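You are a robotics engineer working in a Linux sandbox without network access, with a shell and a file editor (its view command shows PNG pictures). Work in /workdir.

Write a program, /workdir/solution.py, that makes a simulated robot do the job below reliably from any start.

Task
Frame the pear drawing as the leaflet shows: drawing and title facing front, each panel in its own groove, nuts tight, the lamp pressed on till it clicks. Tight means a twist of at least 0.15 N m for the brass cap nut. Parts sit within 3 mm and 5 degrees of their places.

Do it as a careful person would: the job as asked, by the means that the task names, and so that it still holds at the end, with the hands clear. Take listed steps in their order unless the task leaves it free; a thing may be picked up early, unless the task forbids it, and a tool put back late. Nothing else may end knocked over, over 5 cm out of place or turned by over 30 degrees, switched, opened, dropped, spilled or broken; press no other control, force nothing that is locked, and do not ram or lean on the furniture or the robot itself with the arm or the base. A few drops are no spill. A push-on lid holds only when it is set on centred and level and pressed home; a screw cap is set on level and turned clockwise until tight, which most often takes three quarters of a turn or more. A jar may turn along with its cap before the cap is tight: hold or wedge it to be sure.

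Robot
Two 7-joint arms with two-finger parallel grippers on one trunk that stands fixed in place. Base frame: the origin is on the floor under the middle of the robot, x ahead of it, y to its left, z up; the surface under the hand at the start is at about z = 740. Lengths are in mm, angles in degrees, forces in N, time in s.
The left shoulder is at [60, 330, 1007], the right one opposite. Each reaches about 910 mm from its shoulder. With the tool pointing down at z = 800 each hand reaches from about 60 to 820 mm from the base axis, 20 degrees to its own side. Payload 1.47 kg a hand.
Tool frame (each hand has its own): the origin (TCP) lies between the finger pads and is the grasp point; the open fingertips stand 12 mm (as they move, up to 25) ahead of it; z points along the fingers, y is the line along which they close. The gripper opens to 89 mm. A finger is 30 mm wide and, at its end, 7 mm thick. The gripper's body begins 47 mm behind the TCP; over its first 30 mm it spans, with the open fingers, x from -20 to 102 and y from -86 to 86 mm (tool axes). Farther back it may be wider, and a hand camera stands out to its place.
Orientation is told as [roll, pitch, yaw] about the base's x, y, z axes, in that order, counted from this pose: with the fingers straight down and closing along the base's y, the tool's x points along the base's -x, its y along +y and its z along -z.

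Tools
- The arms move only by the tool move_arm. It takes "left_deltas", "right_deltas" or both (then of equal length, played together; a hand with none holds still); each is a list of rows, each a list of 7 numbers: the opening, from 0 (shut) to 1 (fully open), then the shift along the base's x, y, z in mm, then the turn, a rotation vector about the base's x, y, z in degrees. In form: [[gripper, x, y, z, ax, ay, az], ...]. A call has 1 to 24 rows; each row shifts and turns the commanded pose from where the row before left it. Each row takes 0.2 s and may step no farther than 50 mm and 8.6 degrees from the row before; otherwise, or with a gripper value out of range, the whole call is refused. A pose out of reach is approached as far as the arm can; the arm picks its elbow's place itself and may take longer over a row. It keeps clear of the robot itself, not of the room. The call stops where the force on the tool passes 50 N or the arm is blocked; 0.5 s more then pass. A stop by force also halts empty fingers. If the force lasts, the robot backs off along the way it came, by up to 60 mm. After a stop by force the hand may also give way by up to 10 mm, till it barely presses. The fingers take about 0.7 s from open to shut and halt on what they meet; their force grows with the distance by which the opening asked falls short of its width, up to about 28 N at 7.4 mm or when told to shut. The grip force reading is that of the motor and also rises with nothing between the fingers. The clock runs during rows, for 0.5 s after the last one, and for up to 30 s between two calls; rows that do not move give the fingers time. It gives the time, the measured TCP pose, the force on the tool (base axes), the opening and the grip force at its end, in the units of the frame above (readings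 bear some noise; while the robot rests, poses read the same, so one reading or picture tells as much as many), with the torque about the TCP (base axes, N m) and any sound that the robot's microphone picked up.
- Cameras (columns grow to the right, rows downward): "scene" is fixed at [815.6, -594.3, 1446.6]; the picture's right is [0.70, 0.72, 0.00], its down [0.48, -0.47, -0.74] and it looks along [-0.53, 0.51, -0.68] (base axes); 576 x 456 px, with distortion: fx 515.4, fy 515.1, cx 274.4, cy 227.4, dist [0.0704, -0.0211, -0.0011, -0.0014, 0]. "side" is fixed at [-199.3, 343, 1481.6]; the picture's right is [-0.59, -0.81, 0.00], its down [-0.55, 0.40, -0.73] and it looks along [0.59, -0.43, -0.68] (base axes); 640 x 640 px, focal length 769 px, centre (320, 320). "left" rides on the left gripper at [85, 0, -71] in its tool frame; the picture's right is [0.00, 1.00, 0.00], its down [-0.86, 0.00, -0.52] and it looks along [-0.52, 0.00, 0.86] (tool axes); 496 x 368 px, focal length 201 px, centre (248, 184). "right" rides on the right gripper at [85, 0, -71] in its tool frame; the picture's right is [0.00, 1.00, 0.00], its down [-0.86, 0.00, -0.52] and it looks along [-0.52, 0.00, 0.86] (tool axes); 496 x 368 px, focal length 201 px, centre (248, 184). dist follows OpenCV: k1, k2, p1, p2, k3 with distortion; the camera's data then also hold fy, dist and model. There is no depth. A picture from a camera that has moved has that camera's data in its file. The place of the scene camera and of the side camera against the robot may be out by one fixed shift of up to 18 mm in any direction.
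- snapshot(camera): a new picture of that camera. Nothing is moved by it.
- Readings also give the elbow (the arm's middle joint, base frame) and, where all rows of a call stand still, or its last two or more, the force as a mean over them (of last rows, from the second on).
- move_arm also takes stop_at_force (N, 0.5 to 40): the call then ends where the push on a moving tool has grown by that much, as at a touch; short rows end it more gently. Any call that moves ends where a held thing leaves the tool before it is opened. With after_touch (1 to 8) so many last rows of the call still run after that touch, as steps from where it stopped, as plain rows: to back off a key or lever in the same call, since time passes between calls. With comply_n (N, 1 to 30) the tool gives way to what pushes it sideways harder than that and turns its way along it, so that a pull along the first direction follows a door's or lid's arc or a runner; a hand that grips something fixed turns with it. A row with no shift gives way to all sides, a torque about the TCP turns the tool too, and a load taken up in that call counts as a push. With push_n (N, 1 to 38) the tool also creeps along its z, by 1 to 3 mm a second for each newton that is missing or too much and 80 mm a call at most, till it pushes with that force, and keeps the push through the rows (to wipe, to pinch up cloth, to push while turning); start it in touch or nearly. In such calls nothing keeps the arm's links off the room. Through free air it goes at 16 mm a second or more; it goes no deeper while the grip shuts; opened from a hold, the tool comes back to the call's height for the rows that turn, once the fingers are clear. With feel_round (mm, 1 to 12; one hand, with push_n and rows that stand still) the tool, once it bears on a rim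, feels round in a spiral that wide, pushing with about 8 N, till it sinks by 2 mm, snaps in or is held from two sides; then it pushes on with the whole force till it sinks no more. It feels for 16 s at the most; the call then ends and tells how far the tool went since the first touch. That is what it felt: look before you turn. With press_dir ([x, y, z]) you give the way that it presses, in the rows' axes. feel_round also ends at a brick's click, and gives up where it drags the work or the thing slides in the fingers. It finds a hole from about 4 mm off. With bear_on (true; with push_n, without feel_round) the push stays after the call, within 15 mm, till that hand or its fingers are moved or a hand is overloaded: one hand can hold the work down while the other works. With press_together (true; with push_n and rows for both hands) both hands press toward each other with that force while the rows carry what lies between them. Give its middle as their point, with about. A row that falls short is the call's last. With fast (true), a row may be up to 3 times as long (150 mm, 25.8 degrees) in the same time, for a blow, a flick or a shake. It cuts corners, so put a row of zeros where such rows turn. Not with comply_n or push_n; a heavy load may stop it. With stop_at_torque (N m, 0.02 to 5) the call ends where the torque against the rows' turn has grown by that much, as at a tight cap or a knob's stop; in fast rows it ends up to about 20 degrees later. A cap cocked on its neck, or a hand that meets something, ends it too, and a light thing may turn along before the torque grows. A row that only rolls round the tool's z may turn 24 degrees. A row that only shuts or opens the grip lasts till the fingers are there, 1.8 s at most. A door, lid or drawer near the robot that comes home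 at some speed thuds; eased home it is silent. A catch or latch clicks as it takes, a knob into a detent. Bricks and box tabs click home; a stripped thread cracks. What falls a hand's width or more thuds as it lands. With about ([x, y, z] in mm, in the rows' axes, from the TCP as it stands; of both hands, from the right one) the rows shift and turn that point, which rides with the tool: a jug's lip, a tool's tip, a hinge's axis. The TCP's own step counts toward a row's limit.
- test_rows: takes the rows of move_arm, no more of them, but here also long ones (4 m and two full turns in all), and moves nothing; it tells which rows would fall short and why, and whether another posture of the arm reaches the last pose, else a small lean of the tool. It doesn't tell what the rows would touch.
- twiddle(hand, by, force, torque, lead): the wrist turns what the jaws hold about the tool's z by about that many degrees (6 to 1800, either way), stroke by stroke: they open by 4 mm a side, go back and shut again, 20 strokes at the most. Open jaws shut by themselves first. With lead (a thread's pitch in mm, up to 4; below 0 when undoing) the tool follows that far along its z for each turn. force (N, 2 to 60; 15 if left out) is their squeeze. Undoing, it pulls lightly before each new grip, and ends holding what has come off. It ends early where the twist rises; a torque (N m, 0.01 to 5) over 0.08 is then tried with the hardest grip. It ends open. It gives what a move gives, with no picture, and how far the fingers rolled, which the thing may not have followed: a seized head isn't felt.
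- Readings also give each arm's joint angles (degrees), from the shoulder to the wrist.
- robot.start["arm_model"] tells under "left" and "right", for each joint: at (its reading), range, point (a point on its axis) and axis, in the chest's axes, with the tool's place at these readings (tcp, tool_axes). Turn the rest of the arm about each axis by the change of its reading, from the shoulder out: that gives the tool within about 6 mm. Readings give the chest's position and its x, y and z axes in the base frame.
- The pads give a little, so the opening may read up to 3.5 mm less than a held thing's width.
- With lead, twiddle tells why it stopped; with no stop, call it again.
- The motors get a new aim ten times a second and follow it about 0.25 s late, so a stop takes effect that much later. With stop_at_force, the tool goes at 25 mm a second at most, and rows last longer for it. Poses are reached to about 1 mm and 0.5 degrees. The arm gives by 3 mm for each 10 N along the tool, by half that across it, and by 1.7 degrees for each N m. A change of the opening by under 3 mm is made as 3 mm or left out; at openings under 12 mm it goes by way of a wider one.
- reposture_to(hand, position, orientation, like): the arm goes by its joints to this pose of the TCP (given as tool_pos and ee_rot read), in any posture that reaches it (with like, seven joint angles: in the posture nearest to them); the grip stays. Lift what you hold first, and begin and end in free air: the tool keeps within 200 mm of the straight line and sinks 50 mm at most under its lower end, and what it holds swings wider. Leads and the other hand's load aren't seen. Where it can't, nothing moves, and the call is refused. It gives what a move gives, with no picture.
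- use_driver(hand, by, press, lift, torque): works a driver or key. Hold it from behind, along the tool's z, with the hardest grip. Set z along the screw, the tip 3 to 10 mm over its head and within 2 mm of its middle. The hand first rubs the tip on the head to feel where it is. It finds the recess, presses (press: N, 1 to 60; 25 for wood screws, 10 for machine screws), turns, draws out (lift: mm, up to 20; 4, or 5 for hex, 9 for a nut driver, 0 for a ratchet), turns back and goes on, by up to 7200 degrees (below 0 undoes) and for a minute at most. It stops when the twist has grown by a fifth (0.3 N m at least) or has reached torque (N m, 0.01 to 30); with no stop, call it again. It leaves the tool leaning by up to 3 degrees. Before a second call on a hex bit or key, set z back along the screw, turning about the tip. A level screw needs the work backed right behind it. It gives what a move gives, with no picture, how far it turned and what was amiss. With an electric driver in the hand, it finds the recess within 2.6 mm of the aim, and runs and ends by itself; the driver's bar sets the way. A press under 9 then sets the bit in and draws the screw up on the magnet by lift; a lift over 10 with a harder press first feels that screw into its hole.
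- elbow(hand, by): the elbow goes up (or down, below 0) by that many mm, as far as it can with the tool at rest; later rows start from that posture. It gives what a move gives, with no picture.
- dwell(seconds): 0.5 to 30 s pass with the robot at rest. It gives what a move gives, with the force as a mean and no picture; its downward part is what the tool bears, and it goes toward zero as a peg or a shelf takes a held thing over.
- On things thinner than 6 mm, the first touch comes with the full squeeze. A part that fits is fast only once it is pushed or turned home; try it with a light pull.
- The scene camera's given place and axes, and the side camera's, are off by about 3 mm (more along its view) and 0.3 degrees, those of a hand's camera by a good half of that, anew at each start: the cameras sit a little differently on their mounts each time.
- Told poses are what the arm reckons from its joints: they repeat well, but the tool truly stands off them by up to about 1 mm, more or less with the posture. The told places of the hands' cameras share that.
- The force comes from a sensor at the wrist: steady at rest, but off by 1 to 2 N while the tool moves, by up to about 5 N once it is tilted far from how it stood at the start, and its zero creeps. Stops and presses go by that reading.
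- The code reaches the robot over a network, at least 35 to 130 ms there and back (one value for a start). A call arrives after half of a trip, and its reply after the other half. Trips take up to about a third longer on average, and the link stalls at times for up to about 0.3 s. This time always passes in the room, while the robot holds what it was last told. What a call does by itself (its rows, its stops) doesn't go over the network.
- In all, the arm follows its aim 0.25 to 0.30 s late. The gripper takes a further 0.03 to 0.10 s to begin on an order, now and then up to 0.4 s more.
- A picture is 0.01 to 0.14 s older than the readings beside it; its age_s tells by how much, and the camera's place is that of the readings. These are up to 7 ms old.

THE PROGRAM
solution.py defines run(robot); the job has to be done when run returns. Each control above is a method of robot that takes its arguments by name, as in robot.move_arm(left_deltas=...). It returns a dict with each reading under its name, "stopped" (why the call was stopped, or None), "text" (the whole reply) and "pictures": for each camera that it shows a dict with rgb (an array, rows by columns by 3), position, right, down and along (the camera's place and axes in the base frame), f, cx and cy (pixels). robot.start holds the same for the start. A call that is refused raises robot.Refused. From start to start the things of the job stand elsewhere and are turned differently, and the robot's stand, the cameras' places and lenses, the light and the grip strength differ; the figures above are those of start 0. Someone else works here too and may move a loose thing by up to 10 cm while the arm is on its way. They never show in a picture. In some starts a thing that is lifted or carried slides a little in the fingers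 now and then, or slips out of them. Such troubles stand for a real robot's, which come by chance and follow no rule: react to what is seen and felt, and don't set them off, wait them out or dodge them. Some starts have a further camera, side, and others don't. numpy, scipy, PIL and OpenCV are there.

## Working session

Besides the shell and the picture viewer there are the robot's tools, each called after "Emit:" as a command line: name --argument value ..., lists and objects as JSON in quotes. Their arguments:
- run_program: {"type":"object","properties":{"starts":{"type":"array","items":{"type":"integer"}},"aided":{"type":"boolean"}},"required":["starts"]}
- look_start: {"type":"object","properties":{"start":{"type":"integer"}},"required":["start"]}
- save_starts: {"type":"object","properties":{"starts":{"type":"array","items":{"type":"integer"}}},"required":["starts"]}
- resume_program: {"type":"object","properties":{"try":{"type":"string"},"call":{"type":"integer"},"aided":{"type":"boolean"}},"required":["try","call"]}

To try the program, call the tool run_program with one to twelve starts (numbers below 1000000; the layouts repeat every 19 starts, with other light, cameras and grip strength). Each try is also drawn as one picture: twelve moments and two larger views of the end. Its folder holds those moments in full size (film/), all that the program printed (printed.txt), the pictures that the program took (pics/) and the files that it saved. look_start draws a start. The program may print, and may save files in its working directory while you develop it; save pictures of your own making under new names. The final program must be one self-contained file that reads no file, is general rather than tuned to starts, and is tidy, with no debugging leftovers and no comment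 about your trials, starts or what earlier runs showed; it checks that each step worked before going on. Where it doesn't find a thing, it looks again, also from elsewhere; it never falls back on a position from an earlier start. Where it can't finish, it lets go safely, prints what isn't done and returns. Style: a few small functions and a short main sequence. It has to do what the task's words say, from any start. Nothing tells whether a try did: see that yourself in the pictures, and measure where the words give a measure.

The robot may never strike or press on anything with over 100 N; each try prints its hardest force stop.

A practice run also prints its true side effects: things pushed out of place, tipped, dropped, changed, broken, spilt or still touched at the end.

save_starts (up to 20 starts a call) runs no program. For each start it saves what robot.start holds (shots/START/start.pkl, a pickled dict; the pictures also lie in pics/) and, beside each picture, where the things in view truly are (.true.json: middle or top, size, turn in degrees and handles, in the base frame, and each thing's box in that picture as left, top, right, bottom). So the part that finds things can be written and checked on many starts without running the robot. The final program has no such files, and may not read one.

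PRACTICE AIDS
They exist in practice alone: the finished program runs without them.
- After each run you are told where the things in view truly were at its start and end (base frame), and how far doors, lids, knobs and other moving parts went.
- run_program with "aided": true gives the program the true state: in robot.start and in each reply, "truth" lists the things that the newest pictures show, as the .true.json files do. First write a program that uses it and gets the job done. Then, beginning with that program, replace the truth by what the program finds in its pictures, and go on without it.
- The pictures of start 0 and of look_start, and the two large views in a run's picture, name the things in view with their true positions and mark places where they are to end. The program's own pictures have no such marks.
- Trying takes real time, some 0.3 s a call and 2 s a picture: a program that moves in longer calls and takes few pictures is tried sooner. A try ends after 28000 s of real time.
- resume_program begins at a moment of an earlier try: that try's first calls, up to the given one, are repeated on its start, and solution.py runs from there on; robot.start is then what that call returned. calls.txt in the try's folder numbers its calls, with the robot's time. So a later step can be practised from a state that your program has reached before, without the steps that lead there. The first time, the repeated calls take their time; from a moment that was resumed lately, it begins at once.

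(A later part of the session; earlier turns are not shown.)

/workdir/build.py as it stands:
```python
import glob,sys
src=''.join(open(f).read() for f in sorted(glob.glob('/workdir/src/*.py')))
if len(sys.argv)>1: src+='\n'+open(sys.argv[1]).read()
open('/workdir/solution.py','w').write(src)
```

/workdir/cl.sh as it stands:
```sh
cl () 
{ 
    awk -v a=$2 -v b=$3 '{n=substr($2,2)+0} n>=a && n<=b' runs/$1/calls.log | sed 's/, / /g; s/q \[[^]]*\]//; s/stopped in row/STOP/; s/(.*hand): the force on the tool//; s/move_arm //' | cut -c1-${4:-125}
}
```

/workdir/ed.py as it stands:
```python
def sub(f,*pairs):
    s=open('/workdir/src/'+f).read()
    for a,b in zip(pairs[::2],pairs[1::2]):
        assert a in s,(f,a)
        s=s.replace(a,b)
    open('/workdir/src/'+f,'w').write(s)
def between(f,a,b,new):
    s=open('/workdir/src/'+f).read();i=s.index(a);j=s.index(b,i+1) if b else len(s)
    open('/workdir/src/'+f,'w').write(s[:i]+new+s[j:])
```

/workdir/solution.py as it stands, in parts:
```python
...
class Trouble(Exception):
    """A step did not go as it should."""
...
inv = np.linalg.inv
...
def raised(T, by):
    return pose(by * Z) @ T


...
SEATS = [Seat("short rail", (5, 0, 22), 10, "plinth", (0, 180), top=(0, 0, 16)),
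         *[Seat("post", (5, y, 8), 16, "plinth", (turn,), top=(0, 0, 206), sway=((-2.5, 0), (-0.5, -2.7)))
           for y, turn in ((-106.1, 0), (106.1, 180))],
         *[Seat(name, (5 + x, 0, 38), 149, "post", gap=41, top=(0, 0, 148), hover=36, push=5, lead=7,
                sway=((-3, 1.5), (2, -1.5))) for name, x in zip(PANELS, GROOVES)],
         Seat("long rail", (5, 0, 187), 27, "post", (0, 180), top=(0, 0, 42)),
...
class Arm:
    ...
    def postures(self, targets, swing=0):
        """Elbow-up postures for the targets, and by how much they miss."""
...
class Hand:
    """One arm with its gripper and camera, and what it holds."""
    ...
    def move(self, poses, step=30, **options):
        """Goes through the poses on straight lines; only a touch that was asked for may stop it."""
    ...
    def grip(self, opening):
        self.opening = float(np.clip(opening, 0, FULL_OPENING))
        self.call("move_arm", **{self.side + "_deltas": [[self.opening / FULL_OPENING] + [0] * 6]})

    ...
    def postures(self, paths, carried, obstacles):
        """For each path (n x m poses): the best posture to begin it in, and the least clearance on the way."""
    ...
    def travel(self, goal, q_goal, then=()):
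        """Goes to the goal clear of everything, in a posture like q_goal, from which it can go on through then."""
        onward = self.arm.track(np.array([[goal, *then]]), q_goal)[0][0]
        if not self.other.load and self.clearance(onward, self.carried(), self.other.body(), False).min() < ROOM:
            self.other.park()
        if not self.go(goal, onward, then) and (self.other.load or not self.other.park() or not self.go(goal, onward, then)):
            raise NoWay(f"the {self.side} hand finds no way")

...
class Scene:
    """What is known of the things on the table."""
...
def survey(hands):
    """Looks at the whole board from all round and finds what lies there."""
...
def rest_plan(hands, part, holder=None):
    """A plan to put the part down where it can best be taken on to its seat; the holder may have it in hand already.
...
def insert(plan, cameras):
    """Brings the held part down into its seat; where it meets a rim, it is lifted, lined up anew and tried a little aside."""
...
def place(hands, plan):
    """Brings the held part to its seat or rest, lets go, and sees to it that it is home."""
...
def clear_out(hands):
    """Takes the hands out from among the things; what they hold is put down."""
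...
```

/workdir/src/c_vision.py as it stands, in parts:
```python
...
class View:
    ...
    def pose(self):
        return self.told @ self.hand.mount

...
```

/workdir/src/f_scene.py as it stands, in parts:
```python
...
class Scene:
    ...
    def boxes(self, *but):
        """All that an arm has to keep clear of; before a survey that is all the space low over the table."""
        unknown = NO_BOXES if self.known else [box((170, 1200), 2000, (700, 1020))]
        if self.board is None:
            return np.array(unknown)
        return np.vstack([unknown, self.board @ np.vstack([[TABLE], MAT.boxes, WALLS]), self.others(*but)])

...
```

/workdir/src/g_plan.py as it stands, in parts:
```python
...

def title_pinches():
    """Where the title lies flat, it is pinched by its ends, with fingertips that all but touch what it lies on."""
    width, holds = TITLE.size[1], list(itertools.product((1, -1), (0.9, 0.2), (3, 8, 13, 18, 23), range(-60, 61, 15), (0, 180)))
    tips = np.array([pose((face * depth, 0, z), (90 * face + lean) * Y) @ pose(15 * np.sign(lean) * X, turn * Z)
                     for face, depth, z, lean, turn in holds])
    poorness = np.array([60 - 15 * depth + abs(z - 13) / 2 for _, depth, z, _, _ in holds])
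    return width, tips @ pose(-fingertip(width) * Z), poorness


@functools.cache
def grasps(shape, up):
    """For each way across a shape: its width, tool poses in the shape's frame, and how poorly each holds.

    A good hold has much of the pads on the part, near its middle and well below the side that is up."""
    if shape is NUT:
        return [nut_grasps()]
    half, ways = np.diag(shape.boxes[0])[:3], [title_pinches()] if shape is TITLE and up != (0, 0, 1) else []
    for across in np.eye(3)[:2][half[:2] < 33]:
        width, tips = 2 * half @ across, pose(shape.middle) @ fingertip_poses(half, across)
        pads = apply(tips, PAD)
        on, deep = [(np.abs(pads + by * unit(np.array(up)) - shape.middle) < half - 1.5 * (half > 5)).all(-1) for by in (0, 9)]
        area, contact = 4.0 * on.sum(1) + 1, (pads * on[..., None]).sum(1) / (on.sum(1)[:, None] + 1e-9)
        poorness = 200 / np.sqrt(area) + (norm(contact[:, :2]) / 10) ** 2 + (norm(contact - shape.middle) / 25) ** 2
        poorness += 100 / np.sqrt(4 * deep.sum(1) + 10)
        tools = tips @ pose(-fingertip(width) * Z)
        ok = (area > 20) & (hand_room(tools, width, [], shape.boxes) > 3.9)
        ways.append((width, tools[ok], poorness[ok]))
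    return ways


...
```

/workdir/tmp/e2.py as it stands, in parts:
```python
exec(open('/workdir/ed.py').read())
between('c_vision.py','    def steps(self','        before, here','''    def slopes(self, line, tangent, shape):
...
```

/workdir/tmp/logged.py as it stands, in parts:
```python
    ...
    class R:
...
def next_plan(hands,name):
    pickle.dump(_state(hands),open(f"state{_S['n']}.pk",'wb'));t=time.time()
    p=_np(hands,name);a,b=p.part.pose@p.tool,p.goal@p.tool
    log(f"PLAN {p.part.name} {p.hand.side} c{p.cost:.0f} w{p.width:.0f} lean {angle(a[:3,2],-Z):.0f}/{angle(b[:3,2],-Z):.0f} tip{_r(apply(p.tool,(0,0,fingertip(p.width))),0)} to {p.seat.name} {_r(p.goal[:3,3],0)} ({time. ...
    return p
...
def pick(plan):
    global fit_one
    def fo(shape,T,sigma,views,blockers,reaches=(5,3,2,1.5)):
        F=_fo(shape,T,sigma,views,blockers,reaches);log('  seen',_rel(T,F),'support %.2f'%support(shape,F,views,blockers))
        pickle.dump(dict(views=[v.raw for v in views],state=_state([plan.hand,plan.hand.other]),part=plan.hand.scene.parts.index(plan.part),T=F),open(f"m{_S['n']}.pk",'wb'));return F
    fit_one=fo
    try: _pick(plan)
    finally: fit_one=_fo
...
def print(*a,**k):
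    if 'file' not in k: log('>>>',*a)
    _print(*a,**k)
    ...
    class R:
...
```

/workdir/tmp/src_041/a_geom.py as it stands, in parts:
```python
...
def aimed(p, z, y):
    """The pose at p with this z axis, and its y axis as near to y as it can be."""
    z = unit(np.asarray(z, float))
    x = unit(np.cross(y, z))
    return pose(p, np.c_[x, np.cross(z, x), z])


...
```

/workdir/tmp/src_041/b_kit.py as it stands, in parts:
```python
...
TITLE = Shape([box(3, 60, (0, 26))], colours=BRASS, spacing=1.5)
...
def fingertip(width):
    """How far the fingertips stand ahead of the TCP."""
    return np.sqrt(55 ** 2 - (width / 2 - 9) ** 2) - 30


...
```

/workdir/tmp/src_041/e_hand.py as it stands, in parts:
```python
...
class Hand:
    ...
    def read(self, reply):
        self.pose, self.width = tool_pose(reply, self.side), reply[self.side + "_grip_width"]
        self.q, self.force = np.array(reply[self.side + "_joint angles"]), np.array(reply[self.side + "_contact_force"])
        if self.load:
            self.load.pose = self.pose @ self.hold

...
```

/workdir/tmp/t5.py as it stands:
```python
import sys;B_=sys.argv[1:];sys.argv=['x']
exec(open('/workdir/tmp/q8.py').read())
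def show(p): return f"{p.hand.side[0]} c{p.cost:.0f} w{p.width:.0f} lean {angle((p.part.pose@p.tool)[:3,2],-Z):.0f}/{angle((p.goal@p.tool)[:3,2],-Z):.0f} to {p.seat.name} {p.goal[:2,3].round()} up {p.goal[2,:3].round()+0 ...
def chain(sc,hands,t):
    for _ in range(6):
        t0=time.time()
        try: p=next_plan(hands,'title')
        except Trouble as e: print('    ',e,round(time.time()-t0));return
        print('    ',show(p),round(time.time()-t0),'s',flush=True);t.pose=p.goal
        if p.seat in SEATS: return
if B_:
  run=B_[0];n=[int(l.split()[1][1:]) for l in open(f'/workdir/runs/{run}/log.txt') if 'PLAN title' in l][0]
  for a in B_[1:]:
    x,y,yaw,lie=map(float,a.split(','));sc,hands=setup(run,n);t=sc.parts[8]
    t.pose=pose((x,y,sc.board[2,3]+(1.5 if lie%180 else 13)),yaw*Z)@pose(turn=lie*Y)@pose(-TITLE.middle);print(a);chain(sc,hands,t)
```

```bash
cd /workdir; cut -c1-230 runs/043_start71/log.txt | head -40; . ./cl.sh; cl 043_start71 36 52 190
```

```text
  1231 #16 survey 8 [449.4, 55.3] [('title', [384.0, 164.0, 748.0])]
  1273 #30 LIE 3 [384.0, 164.0, 748.0] -> [384.7, 164.3, 747.5] up [-1.0, -0.0, 0.0] sup 0.74 mark [1.0, 0.0, 0.0, -1.25] [([385.0, 164.0, 747.0], 90, -81.0)]
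  1273 #30 PLAN title left c249 w60 lean 45/45 tip[-10.0, 0.0, 14.0] to rest [304.0, -52.0, 748.0] (21s, real 2264)
  1305 #36   seen [0.4, 0.1, 0.1, -0.1, 0.1, 0.4] support 0.84
  1310 #40   seen [0.1, -0.6, 0.3, 0.1, -0.0, 0.6] support 0.76
  1329 #49   meas d [-0.0, 0.0, 0.0, -0.0, -0.0, 0.0] goal [0.0, 0.0, 0.0] off [0.0, -0.2, 24.7, -0.3, 0.0, 0.1] sup [0.51, 0.7] err [-0.7, 0.4, -0.8] tilt 90
  1331 #52   meas d [-0.0, 0.0, 0.0, 0.0, 0.0, 0.0] goal [0.0, 0.0, 0.0] off [1.0, -0.4, 6.9, -0.3, 0.0, 0.1] sup [0.66, 0.68] err [0.3, 0.2, 0.4] tilt 90
  1334 #53   dip aim [0.0, 0.0, 0.0] foot [-1.1, 0.5, 0.2] F [-0.3, -0.6, 1.7]
  1334 #55   meas d [0.0, -0.0, 0.0, -0.0, -0.0, 0.0] goal [0.0, 0.0, 0.0] off [-1.1, 0.5, 0.2, -0.3, 0.0, 0.1] sup [0.56, 0.86] err [0.2, 0.1, -0.3] tilt 90
  1369 #72 LIE 4 [313.0, -61.0, 748.0] -> [311.7, -61.2, 747.5] up [-1.0, -0.0, 0.0] sup 0.79 mark [2.0, 0.0, 0.0, -1.69] [([312.0, -61.0, 747.0], 90, -134.0)]
  1369 #72 PLAN title right c156 w60 lean 60/30 tip[-12.0, 0.0, 10.0] to rest [294.0, -44.0, 746.0] (20s, real 2407)
  1401 #76   seen [-0.0, 0.9, -0.0, -0.3, -0.1, -0.2] support 0.76
  1405 #80   seen [0.1, 0.8, -0.1, -0.1, -0.1, -0.1] support 0.75
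  1410 #83    ! right reposture_to [299.9, -164.8, 864.9] [-0.9, 0.8, 1.7] [-0.24, -0.19, -0.12] stopped (right hand): the held thing left the tool; the commanded pose is now the measured one {'heard': 'thud'}
  1410 #83 >>> Trouble: the title slipped out of the fingers
  1448 #103 survey 8 [449.4, 55.3] [('title', [246.0, -99.0, 748.0])]
  1484 #117 LIE 4 [246.0, -99.0, 748.0] -> [247.0, -99.5, 745.4] up [-0.99, 0.12, -0.04] sup 0.72 mark [2.0, 0.0, 0.0, -1.74] [([247.0, -100.0, 745.0], 93, 160.0)]
  1484 #117 PLAN title left c254 w60 lean 19/15 tip[-4.0, 0.0, -1.0] to rest [301.0, -82.0, 748.0] (36s, real 2555)
  1534 #124   seen [-0.2, -1.4, 0.1, 0.3, -0.6, 0.6] support 0.70
  1539 #127    ! left move_arm [245.4, -91.3, 770.5] [0.5, -0.1, 2.3] [0.03, 0.02, -0.01] stopped in row 1 (left hand): the held thing left the tool; the commanded pose is now the measured one {}
  1539 #127 >>> Trouble: the fingers missed the title
  1578 #151 survey 8 [449.4, 55.3] [('title', [247.0, -99.0, 745.0])]
  1624 #165 LIE 4 [247.0, -99.0, 745.0] -> [231.8, -94.3, 741.7] up [-1.0, -0.02, 0.0] sup 0.73 mark [2.0, 0.0, 0.0, -1.73] [([232.0, -94.0, 741.0], 90, 159.0)]
  1624 #165 >>> Trouble: no hand can take the title
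  1658 #181 survey 8 [449.4, 55.3] [('title', [232.0, -94.0, 742.0])]
  1700 #194 LIE 4 [232.0, -94.0, 742.0] -> [231.9, -94.1, 741.5] up [-1.0, 0.0, -0.01] sup 0.74 mark [2.0, 0.0, 0.0, -1.66] [([232.0, -94.0, 741.0], 90, 159.0)]
  1700 #194 >>> Trouble: no hand can take the title
  1730 #210 survey 8 [449.4, 55.3] [('title', [232.0, -94.0, 741.0])]
  1768 #222 LIE 4 [232.0, -94.0, 741.0] -> [231.1, -94.2, 741.5] up [-1.0, 0.0, -0.0] sup 0.72 mark [2.0, 0.0, 0.0, -1.69] [([232.0, -94.0, 741.0], 90, 159.0)]
  1768 #222 >>> Trouble: no hand can take the title
  1803 #238 survey 8 [449.4, 55.3] [('title', [231.0, -94.0, 742.0])]
  1842 #250 LIE 4 [231.0, -94.0, 742.0] -> [232.2, -94.4, 741.4] up [-1.0, 0.0, -0.01] sup 0.72 mark [2.0, 0.0, 0.0, -1.67] [([232.0, -94.0, 741.0], 90, 159.0)]
  1842 #250 >>> Trouble: no hand can take the title
  1876 #266 survey 8 [449.4, 55.3] [('title', [232.0, -94.0, 741.0])]
  1914 #280 LIE 4 [232.0, -94.0, 741.0] -> [231.6, -94.2, 741.5] up [-1.0, 0.01, -0.01] sup 0.71 mark [2.0, 0.0, 0.0, -1.64] [([232.0, -94.0, 741.0], 90, 159.0)]
  1914 #280 >>> Trouble: no hand can take the title
  1949 #296 survey 8 [449.4, 55.3] [('title', [232.0, -94.0, 742.0])]
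  1984 #307 LIE 4 [232.0, -94.0, 742.0] -> [231.9, -94.4, 741.6] up [-1.0, -0.0, -0.0] sup 0.75 mark [2.0, 0.0, 0.0, -1.6] [([232.0, -94.0, 741.0], 90, 159.0)]
  1984 #307 >>> Trouble: no hand can take the title
  2017 #323 survey 8 [449.4, 55.3] [('title', [232.0, -94.0, 742.0])]
  1306 #37 l 3  [353.6 160.2 789.6] [-0.1 44.9 -172.0] F [-0.3 -1.1 0.8] M [0.11 0.05 0.08] w 72.0   
  1308 #38 l 5 8 [370.6 161.9 772.0] [-0.1 44.9 -172.0] F [-0.3 -1.0 1.0] M [0.1 0.06 0.07] w 72.0   
  1310 #39 l 1  [370.8 161.9 772.1] [-0.1 44.9 -172.0] F [-0.3 -0.8 1.4] M [0.07 0.1 0.05] w 60.0   
  1312 #41 l 7 20 [370.4 161.9 802.4] [-0.1 44.9 -171.9] F [-0.2 -0.9 0.7] M [0.09 0.09 0.06] w 60.0   
  1313 #42 l 1  [370.1 162.1 817.0] [-0.1 44.8 -171.9] F [-0.3 -0.9 0.6] M [0.1 0.06 0.06] w 60.0   
  1318 #43 l 24  [313.7 -64.0 850.4] [7.2 44.1 142.8] F [-0.3 -1.1 0.8] M [0.22 0.05 0.07] w 60.0   
  1319 #44 l 2  [303.3 -51.5 796.6] [0.3 45.2 135.2] F [-0.2 -0.7 0.7] M [0.18 0.07 0.03] w 60.0   
  1329 #46 r 16  [391.4 -185.2 840.7] [-62.2 33.1 -136.7] F [-0.7 0.6 1.7] M [-0.25 -0.17 -0.12] w 24.0   
  1331 #50 l 4 8 [304.3 -51.7 778.8] [0.3 45.2 135.2] F [-0.3 -0.8 1.0] M [0.2 0.07 0.04] w 60.0   
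```

```bash
cd /workdir; cat > tmp/e1.py <<'E'
exec(open('/workdir/ed.py').read())
between('g_plan.py','def title_pinches(','@functools.cache','''def title_pinches(across):
    """Where the title lies flat, it is pinched by two edges, with fingertips that all but touch what it lies on."""
    width, holds = TITLE.size @ across, list(itertools.product((1, -1), (0.9, 0.2), range(-10, 11, 5), range(-60, 61, 15), (0, 180)))
    tips = np.array([aimed(TITLE.middle, face * X, across) @ pose((aside, 0, depth), lean * Y) @ pose(15 * np.sign(lean) * X, turn * Z)
                     for face, depth, aside, lean, turn in holds])
    poorness = np.array([50 + width / 20 - 15 * depth + abs(aside) / 2 + 8 * bool(lean) for _, depth, aside, lean, _ in holds])
    return width, tips @ pose(-fingertip(width) * Z), poorness


''')
sub('g_plan.py','''    half, ways = np.diag(shape.boxes[0])[:3], [title_pinches()] if shape is TITLE and up != (0, 0, 1) else []
''','''    half, ways = np.diag(shape.boxes[0])[:3], []
    if shape is TITLE and up != (0, 0, 1):
        ways += [title_pinches(Y), title_pinches(Z)]
''')
E
python tmp/e1.py; sed -i 's/x,y,yaw,lie=map(float,a.split(.,.));/x,y,yaw,lie=map(float,a.split(","));/; s/sc.board\[2,3\]+(1.5/sc.floor([(x,y,0)])[0]+(1.5/' tmp/t5.py; timeout 550 python tmp/t5.py 041_start71 232,-94,249,90 385,164,10,90 338,345,0,90 & timeout 550 python tmp/t5.py 041_start72 292,101,40,90 322,-40,90,-90 340,-40,0,90 > tmp/o2.txt; wait; cat tmp/o2.txt
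```

```text
232,-94,249,90
     r c225 w26 lean 0/0 to rest [ 360. -248.] up [-1.  0.  0.] 65 s
     l c155 w60 lean 60/30 to rest [311.  47.] up [0. 0. 1.] 22 s
     r c63 w60 lean 45/45 to title [418.  55.] up [0. 0. 1.] 1 s
385,164,10,90
     l c251 w60 lean 45/45 to rest [ 342. -179.] up [-1.  0.  0.] 35 s
     r c158 w60 lean 60/30 to rest [340. -32.] up [0. 0. 1.] 21 s
     r c62 w60 lean 45/45 to title [418.  55.] up [0. 0. 1.] 2 s
338,345,0,90
     l c231 w60 lean 0/0 to rest [ 321. -224.] up [-1.  0.  0.] 39 s
     l c153 w60 lean 60/30 to rest [274. -93.] up [0. 0. 1.] 19 s
     l c63 w60 lean 45/45 to title [418.  55.] up [0. 0. 1.] 1 s
292,101,40,90
     l c226 w26 lean 0/0 to rest [ 311. -348.] up [-1.  0.  0.] 51 s
     l c154 w60 lean 60/30 to rest [271. 116.] up [0. 0. 1.] 24 s
     l c62 w60 lean 45/45 to title [370. -45.] up [0. 0. 1.] 1 s
322,-40,90,-90
     l c237 w26 lean 15/15 to rest [629. 162.] up [1. 0. 0.] 38 s
     l c159 w60 lean 60/30 to rest [617. 289.] up [0. 0. 1.] 25 s
     l c66 w60 lean 55/55 to title [370. -45.] up [0. 0. 1.] 1 s
340,-40,0,90
     l c356 w60 lean 45/45 to rest [529. 266.] up [-1.  0.  0.] 17 s
     l c239 w60 lean 0/0 to rest [250.  73.] up [-1.  0.  0.] 63 s
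     r c159 w60 lean 60/30 to rest [ 281. -113.] up [0. 0. 1.] 22 s
     r c62 w60 lean 45/45 to title [370. -45.] up [0. 0. 1.] 2 s
```

```bash
cd /workdir; cat > tmp/x7body.py <<'E'

def run(robot):
    scene = Scene()
    hands = [Hand(robot, side, scene) for side in ("left", "right")]
    hands[0].other, hands[1].other = hands[1], hands[0]
    SEATS.insert(0,SEATS.pop());t=scene.parts[8];R=np.random.default_rng(int(robot.start['left_tool_pos'][0]*10));drops=0
    for k in range(10):
        try:
            clear_out(hands);survey(hands)
            while not t.seat:
                if t.pose is not None and t.pose[2,2]>.9 and drops<3:
                    t.tried=[];plan=rest_plan(hands,t);pick(plan);h=plan.hand
                    h.travel(raised(plan.goal,R.uniform(50,160))@inv(h.hold),plan.postures[-1]);h.move([h.pose@pose(turn=R.normal(0,10,3))])
                    h.load=None;t.pose=None;h.grip(h.width+14);drops+=1;raise Trouble('DROPPED ON PURPOSE')
                plan=next_plan(hands,'title');pick(plan);place(hands,plan)
            break
        except (Trouble, robot.Refused) as trouble:
            print(f"Trouble: {trouble}")
            if 'no hand' in str(trouble): break
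E
cat tmp/logged.py tmp/x7body.py > tmp/x7.py; python build.py tmp/x7.py; python -m py_compile solution.py
```

```text
(no output)
```

Emit:
run_program --starts '[0,5,9,17]' --aided true

```text
start 0: the program ran to its end; ended at 843 s after 323 calls; force stops 0; side effects: none; picture: runs/044_start0/film.png
truly, at the start (base frame, mm): short bottom rail middle [213.0, -72.0, 754.0], turned -90.0 degrees; grooved post middle [253.0, -424.0, 757.0], turned 179.0 degrees; grooved post middle [548.0, -137.0, 751.0], turned -164.0 degrees; clear pane middle [423.0, 190.0, 824.0], turned -90.0 degrees; window mount middle [337.0, 190.0, 824.0], turned -90.0 degrees; pear drawing middle [378.0, 190.0, 824.0], turned -90.0 degrees; backing board middle [468.0, 190.0, 824.0], turned -90.0 degrees; long top rail middle [270.0, -240.0, 767.0], turned -90.0 degrees; lamp arm middle [455.0, -450.0, 778.0], turned -90.0 degrees; title plate middle [260.0, 195.0, 763.0], turned -90.0 degrees; brass cap nut middle [370.0, -295.0, 756.0], turned -90.0 degrees; brass cap nut middle [371.0, -335.0, 756.0], turned 113.0 degrees; picture lamp middle [347.0, -432.0, 754.0], turned -56.0 degrees; frame plinth middle [400.0, -95.0, 762.0], turned -90.0 degrees; green parts board middle [365.0, -95.0, 758.0], turned -90.0 degrees; framing leaflet middle [692.0, -107.0, 873.0], turned -78.0 degrees
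truly, at the end (base frame, mm): short bottom rail middle [213.0, -72.0, 754.0], turned -90.0 degrees; grooved post middle [253.0, -424.0, 757.0], turned 175.0 degrees; grooved post middle [548.0, -137.0, 751.0], turned -164.0 degrees; clear pane middle [423.0, 190.0, 824.0], turned -90.0 degrees; window mount middle [337.0, 190.0, 824.0], turned -90.0 degrees; pear drawing middle [378.0, 190.0, 824.0], turned -90.0 degrees; backing board middle [468.0, 190.0, 824.0], turned -90.0 degrees; long top rail middle [270.0, -240.0, 767.0], turned -90.0 degrees; lamp arm middle [455.0, -450.0, 778.0], turned -90.0 degrees; title plate middle [369.0, -95.0, 774.0], turned -90.0 degrees; brass cap nut middle [370.0, -295.0, 756.0], turned -90.0 degrees; brass cap nut middle [371.0, -335.0, 756.0], turned 113.0 degrees; picture lamp middle [347.0, -432.0, 754.0], turned -56.0 degrees; frame plinth middle [400.0, -95.0, 762.0], turned -90.0 degrees; green parts board middle [365.0, -95.0, 758.0], turned -90.0 degrees; framing leaflet middle [692.0, -107.0, 873.0], turned -78.0 degrees
Trouble: DROPPED ON PURPOSE
Trouble: the title is not in sight
Trouble: DROPPED ON PURPOSE
Trouble: DROPPED ON PURPOSE

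start 5: the program ran to its end; ended at 1562 s after 527 calls; force stops 0; side effects: none; picture: runs/044_start5/film.png
truly, at the start (base frame, mm): short bottom rail middle [367.0, 34.0, 754.0], turned -103.0 degrees; grooved post middle [689.0, -286.0, 818.0], turned 172.0 degrees; grooved post middle [679.0, -381.0, 828.0], turned 63.0 degrees; clear pane middle [523.0, 190.0, 824.0], turned -90.0 degrees; window mount middle [437.0, 190.0, 824.0], turned -90.0 degrees; pear drawing middle [478.0, 190.0, 824.0], turned -90.0 degrees; backing board middle [568.0, 190.0, 824.0], turned -90.0 degrees; long top rail middle [370.0, -240.0, 767.0], turned -90.0 degrees; lamp arm middle [555.0, -450.0, 778.0], turned -90.0 degrees; title plate middle [360.0, 195.0, 763.0], turned -90.0 degrees; brass cap nut middle [470.0, -295.0, 756.0], turned -90.0 degrees; brass cap nut middle [470.0, -355.0, 756.0], turned -90.0 degrees; picture lamp middle [417.0, -448.0, 754.0], turned 8.0 degrees; frame plinth middle [500.0, -95.0, 762.0], turned -90.0 degrees; green parts board middle [465.0, -95.0, 758.0], turned -90.0 degrees; framing leaflet middle [789.0, -185.0, 873.0], turned -96.0 degrees
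truly, at the end (base frame, mm): short bottom rail middle [360.0, 4.0, 754.0], turned -103.0 degrees; grooved post middle [689.0, -286.0, 818.0], turned 172.0 degrees; grooved post middle [679.0, -381.0, 828.0], turned 63.0 degrees; clear pane middle [523.0, 190.0, 824.0], turned -90.0 degrees; window mount middle [437.0, 190.0, 824.0], turned -90.0 degrees; pear drawing middle [478.0, 190.0, 824.0], turned -90.0 degrees; backing board middle [568.0, 190.0, 824.0], turned -90.0 degrees; long top rail middle [370.0, -240.0, 767.0], turned -90.0 degrees; lamp arm middle [555.0, -450.0, 778.0], turned -90.0 degrees; title plate middle [593.0, -115.0, 747.0], turned 86.0 degrees; brass cap nut middle [470.0, -295.0, 756.0], turned -90.0 degrees; brass cap nut middle [470.0, -355.0, 756.0], turned -90.0 degrees; picture lamp middle [417.0, -448.0, 754.0], turned 8.0 degrees; frame plinth middle [500.0, -95.0, 762.0], turned -90.0 degrees; framing leaflet middle [789.0, -185.0, 873.0], turned -96.0 degrees; green parts board middle [465.0, -95.0, 758.0], turned -90.0 degrees
Trouble: DROPPED ON PURPOSE
Trouble: the title slipped out of the fingers
Trouble: the title slipped out of the fingers
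Trouble: the left hand didn't get through: stopped in row 3 (left hand): the held thing left the tool; the commanded pose is now the measured one
Trouble: the fingers missed the title
Trouble: the left hand didn't get through: stopped in row 3 (left hand): the held thing left the tool; the commanded pose is now the measured one
Trouble: DROPPED ON PURPOSE
Trouble: the fingers missed the title
Trouble: the left hand didn't get through: stopped in row 3 (left hand): the held thing left the tool; the commanded pose is now the measured one
Trouble: DROPPED ON PURPOSE

start 9: the program ran to its end; ended at 1457 s after 524 calls; force stops 0; side effects: none; picture: runs/044_start9/film.png
truly, at the start (base frame, mm): short bottom rail middle [246.0, 42.0, 754.0], turned -109.0 degrees; grooved post middle [592.0, -297.0, 815.0], turned 54.0 degrees; grooved post middle [591.0, -223.0, 816.0], turned -175.0 degrees; clear pane middle [423.0, 240.0, 824.0], turned -90.0 degrees; window mount middle [337.0, 240.0, 824.0], turned -90.0 degrees; pear drawing middle [378.0, 240.0, 824.0], turned -90.0 degrees; backing board middle [468.0, 240.0, 824.0], turned -90.0 degrees; long top rail middle [266.0, -342.0, 767.0], turned -88.0 degrees; lamp arm middle [455.0, -400.0, 778.0], turned -90.0 degrees; title plate middle [260.0, 245.0, 763.0], turned -90.0 degrees; brass cap nut middle [370.0, -245.0, 756.0], turned -90.0 degrees; brass cap nut middle [370.0, -305.0, 756.0], turned -90.0 degrees; picture lamp middle [320.0, -380.0, 754.0], turned -90.0 degrees; frame plinth middle [400.0, -45.0, 762.0], turned -90.0 degrees; framing leaflet middle [675.0, -87.0, 873.0], turned -86.0 degrees; green parts board middle [365.0, -45.0, 758.0], turned -90.0 degrees
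truly, at the end (base frame, mm): short bottom rail middle [246.0, 42.0, 754.0], turned -109.0 degrees; grooved post middle [592.0, -297.0, 815.0], turned 57.0 degrees; grooved post middle [591.0, -223.0, 816.0], turned -174.0 degrees; clear pane middle [423.0, 240.0, 824.0], turned -90.0 degrees; window mount middle [337.0, 240.0, 824.0], turned -90.0 degrees; pear drawing middle [378.0, 240.0, 824.0], turned -90.0 degrees; backing board middle [468.0, 240.0, 824.0], turned -90.0 degrees; long top rail middle [266.0, -342.0, 767.0], turned -88.0 degrees; lamp arm middle [455.0, -400.0, 778.0], turned -90.0 degrees; title plate middle [369.0, -45.0, 774.0], turned -90.0 degrees; brass cap nut middle [370.0, -245.0, 756.0], turned -90.0 degrees; brass cap nut middle [370.0, -305.0, 756.0], turned -90.0 degrees; picture lamp middle [320.0, -380.0, 754.0], turned -90.0 degrees; frame plinth middle [400.0, -45.0, 762.0], turned -90.0 degrees; green parts board middle [365.0, -45.0, 758.0], turned -90.0 degrees; framing leaflet middle [675.0, -87.0, 873.0], turned -86.0 degrees
Trouble: DROPPED ON PURPOSE
Trouble: the title slipped out of the fingers
Trouble: the title is not in sight
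Trouble: the title slipped out of the fingers
Trouble: DROPPED ON PURPOSE
Trouble: DROPPED ON PURPOSE

start 17: the program ran to its end; ended at 986 s after 329 calls; force stops 0; side effects: none; picture: runs/044_start17/film.png
truly, at the start (base frame, mm): short bottom rail middle [359.0, 15.0, 753.0], turned 99.0 degrees; grooved post middle [658.0, -153.0, 757.0], turned -165.0 degrees; grooved post middle [390.0, -457.0, 849.0], turned 155.0 degrees; clear pane middle [573.0, 190.0, 824.0], turned -90.0 degrees; window mount middle [487.0, 190.0, 824.0], turned -90.0 degrees; pear drawing middle [528.0, 190.0, 824.0], turned -90.0 degrees; backing board middle [618.0, 190.0, 824.0], turned -90.0 degrees; long top rail middle [400.0, -295.0, 767.0], turned 78.0 degrees; lamp arm middle [605.0, -450.0, 778.0], turned -90.0 degrees; title plate middle [410.0, 195.0, 763.0], turned -90.0 degrees; brass cap nut middle [520.0, -295.0, 756.0], turned -90.0 degrees; brass cap nut middle [521.0, -372.0, 756.0], turned -143.0 degrees; picture lamp middle [470.0, -430.0, 754.0], turned -90.0 degrees; frame plinth middle [550.0, -95.0, 762.0], turned -90.0 degrees; green parts board middle [515.0, -95.0, 758.0], turned -90.0 degrees
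truly, at the end (base frame, mm): short bottom rail middle [359.0, 15.0, 753.0], turned 99.0 degrees; grooved post middle [658.0, -153.0, 757.0], turned -165.0 degrees; grooved post middle [390.0, -457.0, 849.0], turned 155.0 degrees; clear pane middle [573.0, 190.0, 824.0], turned -90.0 degrees; window mount middle [485.0, 190.0, 824.0], turned -90.0 degrees; pear drawing middle [528.0, 190.0, 824.0], turned -90.0 degrees; backing board middle [618.0, 190.0, 824.0], turned -90.0 degrees; long top rail middle [400.0, -295.0, 767.0], turned 78.0 degrees; lamp arm middle [605.0, -450.0, 778.0], turned -90.0 degrees; title plate middle [434.0, -109.0, 747.0], turned -90.0 degrees; brass cap nut middle [520.0, -295.0, 756.0], turned -90.0 degrees; brass cap nut middle [521.0, -372.0, 756.0], turned -143.0 degrees; picture lamp middle [470.0, -430.0, 754.0], turned -90.0 degrees; green parts board middle [515.0, -95.0, 758.0], turned -90.0 degrees; frame plinth middle [550.0, -95.0, 762.0], turned -90.0 degrees; framing leaflet middle [833.0, -145.0, 873.0], turned -102.0 degrees
Trouble: DROPPED ON PURPOSE
Trouble: the fingers missed the title
Trouble: the right hand didn't get through: stopped in row 3 (right hand): the held thing left the tool; the commanded pose is now the measured one
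Trouble: DROPPED ON PURPOSE
Trouble: the fingers missed the title
Trouble: the left hand didn't get through: stopped in row 3 (left hand): the held thing left the tool; the commanded pose is now the measured one
Trouble: the fingers missed the title
Trouble: the right hand didn't get through: stopped in row 3 (right hand): the held thing left the tool; the commanded pose is now the measured one
Trouble: the fingers missed the title
Trouble: the left hand didn't get through: stopped in row 3 (left hand): the held thing left the tool; the commanded pose is now the measured one
```

```bash
cd /workdir; for s in 5 17; do echo == $s; egrep "PLAN|LIE|>>>|  ! " runs/044_start$s/log.txt | sed 's/the commanded pose.*//; s/ (.s, real.*//; s/ ([0-9]*s, real.*//; s/\.0\([],]\)/\1/g; s/, / /g' | cut -c8-170; done
```

```text
== 5
#37 LIE 4 [361 195 763] -> [359.6 195.3 763] up [0 0 1] sup 0.59 mark [0.73 0 0 0] [([360 195 763] 0 -90.0)]
#51 >>> Trouble: DROPPED ON PURPOSE
#81 LIE 4 [711 58 770] -> [709.3 57.5 770] up [-0 1 0] sup 0.66 mark [0.51 -0.25 -0.34 -0.27] [([710 57 770] 90 -160.0)]
#83 PLAN title left c233 w26 lean 60/30 tip[-7 -13 13] to rest [753 324 741]
#97    ! left move_arm [770.4 336.1 915.8] [0.2 0.5 -0.4] [-0.04 0.03 0] stopped in row 17 (left hand): the held thing left the tool; 
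#97 >>> Trouble: the title slipped out of the fingers
#125 LIE 4 [824 315 741] -> [822.3 314.9 741.5] up [1 -0 -0] sup 0.67 mark [0 -1.45 -1.55 0] [([823 314 741] 90 67.0)]
#127 PLAN title left c349 w60 lean 15/15 tip[3 0 27] to rest [651 107 741]
#147    ! left move_arm [670.1 95.3 770.9] [-1.1 0.4 2] [-0.01 -0.01 0.01] stopped in row 1 (left hand): the held thing left the tool; 
#147 >>> Trouble: the title slipped out of the fingers
#148    ! left move_arm [668.2 96.1 779.7] [-0.1 0.2 -0.6] [-0.05 -0.03 0] stopped in row 3 (left hand): the held thing left the tool; 
#148 >>> Trouble: the left hand didn't get through: stopped in row 3 (left hand): the held thing left the tool; 
#180 LIE 4 [655 85 741] -> [654.8 86 741.5] up [1 0 -0] sup 0.52 mark [0 -1.36 -1.44 0] [([654 85 741] 90 59.0)]
#182 PLAN title left c243 w26 lean 0/0 tip[-1 0 13] to rest [702 221 741]
#216 LIE 4 [699 233 741] -> [699.3 232.2 741.5] up [1 -0 -0] sup 0.58 mark [0 -1.46 -1.35 0] [([699 231 741] 90 15.0)]
#216 PLAN title left c132 w60 lean 60/30 tip[12 0 11] to rest [599 -24 746]
#252 LIE 4 [599 -24 759] -> [599.6 -23.5 759] up [-0 0 -1] sup 0.56 mark [0.32 -0.05 -0.18 -0.23] [([599 -24 759] 180 -90.0)]
#252 PLAN title right c234 w60 lean 30/60 tip[12 0 15] to rest [688 173 741]
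#287 LIE 4 [688 186 741] -> [687.6 183.9 741.5] up [1 0 0] sup 0.69 mark [0 -1.5 -1.47 0] [([688 184 741] 90 -180.0)]
#287 PLAN title left c139 w60 lean 60/30 tip[12 0 11] to rest [598 -17 746]
#293    ! left move_arm [688.9 198.3 767.6] [-0.6 0.6 0.9] [-0.17 -0.04 0.09] stopped in row 1 (left hand): the held thing left the tool; 
#293 >>> Trouble: the fingers missed the title
#294    ! left move_arm [688.7 208.4 772.7] [-0.5 0.6 -0.5] [-0.15 -0.05 0.07] stopped in row 3 (left hand): the held thing left the tool; 
#294 >>> Trouble: the left hand didn't get through: stopped in row 3 (left hand): the held thing left the tool; 
#323 LIE 4 [688 184 741] -> [706.1 181.3 741.5] up [1 -0 -0] sup 0.59 mark [0 -1.42 -1.5 0] [([705 181 741] 90 179.0)]
#325 PLAN title left c143 w60 lean 60/30 tip[12 0 11] to rest [407 -33 746]
#361 LIE 4 [407 -33 759] -> [406.6 -32.5 759] up [-0 -0 1] sup 0.61 mark [0.64 -0.33 -0.15 0.03] [([406 -33 759] 0 -106.0)]
#375    ! left move_arm [670.5 119.7 921.3] [-0.6 0.9 -0.4] [-0.1 -0.07 -0.02] None {'heard': 'thud'}
#375 >>> Trouble: DROPPED ON PURPOSE
#403 LIE 4 [671 217 741] -> [671.1 218 741.5] up [-1 -0 -0] sup 0.64 mark [2 0 0 -1.55] [([670 217 741] 90 -120.0)]
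#405 PLAN title left c233 w26 lean 0/0 tip[1 0 13] to rest [760 163 741]
#440 LIE 4 [757 175 741] -> [758.6 173.5 743.6] up [-1 -0.01 0.09] sup 0.74 mark [2 0 0 -1.51] [([758 174 741] 90 15.0)]
#440 PLAN title left c93 w60 lean 55/30 tip[-12 0 15] to rest [645 -54 740]
#446 >>> Trouble: the fingers missed the title
#447    ! left move_arm [750.1 200.4 774.3] [-0.9 0.5 -0.7] [-0.17 -0.1 0.1] stopped in row 3 (left hand): the held thing left the tool; 
#447 >>> Trouble: the left hand didn't get through: stopped in row 3 (left hand): the held thing left the tool; 
#476 LIE 4 [759 173 744] -> [782.7 181.2 741.5] up [-1 0 0] sup 0.58 mark [2 0 0 -1.52] [([782 181 741] 90 11.0)]
#478 PLAN title left c133 w60 lean 60/30 tip[-12 0 11] to rest [370 322 740]
#513 LIE 4 [370 322 753] -> [369.7 322.9 753] up [-0 -0 1] sup 0.53 mark [0.66 0.03 0.05 -0.13] [([369 321 753] 0 165.0)]
#527    ! right move_arm [612.7 -108 898.8] [0.4 0.4 -0.6] [-0.09 0.05 -0.04] None {'heard': 'thud'}
#527 >>> Trouble: DROPPED ON PURPOSE
== 17
#33 LIE 4 [409 195 763] -> [409.1 195 763] up [0 -0 1] sup 0.74 mark [0.73 0 0 0] [([410 195 763] 0 -90.0)]
#49    ! right move_arm [448.7 -82.9 870.6] [0 -0.1 -0.5] [0.01 -0.01 0] None {'heard': 'thud'}
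#49 >>> Trouble: DROPPED ON PURPOSE
#78 LIE 4 [470 -82 747] -> [470.7 -82.7 747.5] up [-1 0 -0] sup 0.75 mark [2 0 0 -1.64] [([471 -83 747] 90 -103.0)]
#80 PLAN title left c236 w60 lean 0/0 tip[1 0 13] to rest [453 7 747]
#115 LIE 4 [440 7 747] -> [443.4 8 747.5] up [-1 -0 0] sup 0.79 mark [2 0 0 -1.59] [([444 8 747] 90 90.0)]
#115 PLAN title right c125 w60 lean 60/30 tip[-12 0 11] to rest [436 -114 746]
#122 >>> Trouble: the fingers missed the title
#123    ! right move_arm [417.3 7.5 776.2] [0.2 -0.2 -0.2] [0.01 -0.03 0.01] stopped in row 3 (right hand): the held thing left the tool; 
#123 >>> Trouble: the right hand didn't get through: stopped in row 3 (right hand): the held thing left the tool; 
#153 LIE 4 [425 -59 747] -> [426.5 -58.1 747.5] up [-1 -0 0] sup 0.67 mark [2 0 0 -1.6] [([427 -58 747] 90 90.0)]
#155 PLAN title left c127 w60 lean 60/30 tip[-12 0 11] to rest [436 -23 746]
#191 LIE 4 [436 -23 759] -> [436.9 -23.2 759] up [-0 -0 1] sup 0.72 mark [0.5 -0.32 -0.14 -0.03] [([438 -23 759] 0 -60.0)]
#205 >>> Trouble: DROPPED ON PURPOSE
#235 LIE 4 [414 -107 747] -> [416 -107.2 747.5] up [1 -0 0] sup 0.75 mark [0 -1.49 -1.57 0] [([416 -107 747] 90 -88.0)]
#237 PLAN title left c232 w26 lean 0/0 tip[-1 0 13] to rest [418 61 747]
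#244 >>> Trouble: the fingers missed the title
#245    ! left move_arm [416 -107 783.4] [0 -0.6 0.1] [0.13 0.01 0.01] stopped in row 3 (left hand): the held thing left the tool; 
#245 >>> Trouble: the left hand didn't get through: stopped in row 3 (left hand): the held thing left the tool; 
#279 LIE 4 [416 -107 747] -> [421.7 -108.3 747.5] up [1 -0 0] sup 0.72 mark [0 -1.56 -1.67 0] [([422 -108 747] 90 -89.0)]
#281 PLAN title right c236 w26 lean 0/0 tip[-1 0 13] to rest [445 -16 747]
#287 >>> Trouble: the fingers missed the title
#288    ! right move_arm [422.3 -107.7 783.3] [0.3 -0.5 -0.4] [0.03 0.05 -0.04] stopped in row 3 (right hand): the held thing left the tool; 
#288 >>> Trouble: the right hand didn't get through: stopped in row 3 (right hand): the held thing left the tool; 
#319 LIE 4 [422 -108 747] -> [427.7 -107.7 747.5] up [1 -0 -0] sup 0.82 mark [0 -1.62 -1.54 0] [([428 -107 747] 90 -88.0)]
#321 PLAN title left c243 w26 lean 0/0 tip[-1 0 13] to rest [736 198 741]
#328 >>> Trouble: the fingers missed the title
#329    ! left move_arm [427.2 -107.5 782.4] [-0.2 -0.9 0.3] [0.17 0 0] stopped in row 3 (left hand): the held thing left the tool; 
#329 >>> Trouble: the left hand didn't get through: stopped in row 3 (left hand): the held thing left the tool; 
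```

```bash
cd /workdir; . ./cl.sh; for a in "17 118 123" "17 240 245" "17 284 288" "17 324 329" "17 83 88" "5 185 190" "5 290 294" "5 145 148"; do set -- $a; echo == $a; cl 044_start$1 $2 $3 125; done
```

```text
== 17 118 123
   358 #118 r 4  [375.5 9.0 800.6] [-0.1 60.3 179.7] F [0.4 -0.4 -0.2] M [0.02 0.0 0.03] w 71.6   
   359 #120 r 3  [406.1 8.1 781.8] [0.0 60.3 179.7] F [0.3 -0.2 -0.3] M [0.01 -0.03 0.01] w 71.6   
   361 #121 r 5 8 [427.1 8.2 771.1] [0.0 60.3 179.7] F [-0.3 -0.4 1.2] M [-0.02 0.0 0.01] w 72.1   
   363 #122 r 1  [427.0 8.4 771.3] [0.0 60.1 179.6] F [-1.2 -0.5 2.9] M [0.02 -0.01 0.04] w 0.0   
   364 #123 r 6 15 [417.3 7.5 776.2] [0.0 60.0 179.7] F [0.2 -0.2 -0.2] M [0.01 -0.03 0.01] w 0.0  STOP 3 (right hand): the h
== 17 240 245
   715 #240 l 2  [416.6 -106.7 831.5] [-0.2 -0.2 92.2] F [0.0 -0.5 0.3] M [0.1 -0.01 0.0] w 38.1   
   716 #242 l 3  [415.4 -107.3 796.9] [-0.2 -0.1 92.1] F [-0.2 -0.4 0.3] M [0.07 -0.02 0.01] w 38.1   
   718 #243 l 6 8 [416.2 -108.0 771.5] [-0.2 -0.1 92.2] F [0.0 -0.4 0.2] M [0.09 -0.01 0.01] w 38.1   
   719 #244 l 1  [416.3 -108.4 772.9] [-0.2 0.0 92.1] F [-0.6 -1.0 3.3] M [0.1 -0.02 0.0] w 0.0   
   720 #245 l 6 15 [416.0 -107.0 783.4] [-0.2 -0.1 92.1] F [0.0 -0.6 0.1] M [0.13 0.01 0.01] w 0.0  STOP 3 (left hand): the h
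== 17 284 288
   852 #285 r 3  [421.2 -109.1 796.1] [0.0 -0.1 -88.8] F [0.3 -0.8 -0.2] M [0.08 0.05 -0.03] w 38.1   
   854 #286 r 5 8 [421.9 -107.8 771.7] [0.0 -0.1 -88.8] F [0.4 -0.8 0.1] M [0.09 0.07 -0.03] w 38.1   
   855 #287 r 1  [421.9 -107.5 773.1] [0.0 0.0 -88.8] F [-0.6 -0.7 3.5] M [0.04 0.08 -0.03] w 0.0   
   856 #288 r 7 15 [422.3 -107.7 783.3] [0.0 -0.1 -88.8] F [0.3 -0.5 -0.4] M [0.03 0.05 -0.04] w 0.0  STOP 3 (right hand): th
== 17 324 329
   981 #324 l 2  [428.6 -107.3 831.7] [-0.1 -0.1 91.5] F [0.0 -0.9 0.6] M [0.17 -0.01 -0.01] w 38.1   
   982 #326 l 3  [427.0 -107.2 796.8] [0.0 -0.1 91.4] F [-0.1 -0.6 0.5] M [0.13 -0.02 -0.01] w 38.1   
   984 #327 l 6 8 [428.1 -108.0 771.4] [0.0 -0.1 91.4] F [-0.3 -0.8 0.7] M [0.15 -0.04 0.0] w 38.1   
   985 #328 l 1  [428.3 -108.6 772.5] [0.0 0.0 91.4] F [-0.4 -1.3 3.6] M [0.16 0.02 0.0] w 0.0   
   986 #329 l 7 15 [427.2 -107.5 782.4] [0.0 -0.1 91.5] F [-0.2 -0.9 0.3] M [0.17 0.0 0.0] w 0.0  STOP 3 (left hand): the hel
== 17 83 88
   278 #83 l 2  [471.1 -83.0 827.3] [0.0 0.1 167.2] F [0.1 -0.6 0.1] M [0.09 0.02 0.01] w 72.1   
   279 #85 l 3  [470.4 -82.1 792.9] [0.0 0.1 167.2] F [0.2 -0.5 0.3] M [0.08 0.04 0.01] w 72.1   
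   281 #86 l 6 8 [470.7 -82.7 767.6] [0.0 0.1 167.2] F [0.5 -0.6 0.3] M [0.1 0.08 0.01] w 72.1   
   282 #87 l 1  [470.8 -82.9 768.1] [0.0 0.1 167.2] F [0.4 -0.6 0.3] M [0.08 0.08 0.02] w 59.9   
== 5 185 190
   621 #186 l 3  [655.3 86.4 789.9] [-0.1 0.0 -120.5] F [-0.1 0.3 -0.4] M [-0.06 -0.02 0.0] w 38.1   
   623 #187 l 5 8 [654.8 85.8 765.3] [-0.1 0.0 -120.6] F [0.0 0.2 -0.2] M [-0.04 0.01 -0.01] w 38.1   
   625 #188 l 1  [654.9 85.7 765.6] [0.0 0.0 -120.6] F [0.3 -0.2 0.8] M [-0.01 -0.05 -0.01] w 25.9   
   627 #190 l 7 20 [654.4 85.9 794.8] [-0.1 0.0 -120.6] F [-0.1 0.3 -1.1] M [-0.05 -0.01 -0.01] w 25.9   
== 5 290 294
   875 #291 l 3  [687.1 221.5 776.8] [-0.4 60.2 89.7] F [-0.6 0.7 -0.3] M [-0.13 -0.05 0.09] w 72.0   
   877 #292 l 6 8 [688.0 198.9 764.6] [-0.3 60.2 89.8] F [-0.4 0.6 -0.5] M [-0.14 -0.04 0.06] w 72.0   
   879 #293 l 1  [688.9 198.3 767.6] [-0.9 60.2 89.3] F [-0.6 0.6 0.9] M [-0.17 -0.04 0.09] w 0.0  STOP 1 (left hand): the he
   880 #294 l 6 15 [688.7 208.4 772.7] [-0.9 60.1 89.4] F [-0.5 0.6 -0.5] M [-0.15 -0.05 0.07] w 0.0  STOP 3 (left hand): the
== 5 145 148
   481 #147 l 13 10 [670.1 95.3 770.9] [0.3 15.2 149.9] F [-1.1 0.4 2.0] M [-0.01 -0.01 0.01] w 0.0  STOP 1 (left hand): the 
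   483 #148 l 7 15 [668.2 96.1 779.7] [0.3 15.2 149.9] F [-0.1 0.2 -0.6] M [-0.05 -0.03 0.0] w 0.0  STOP 3 (left hand): the h
```

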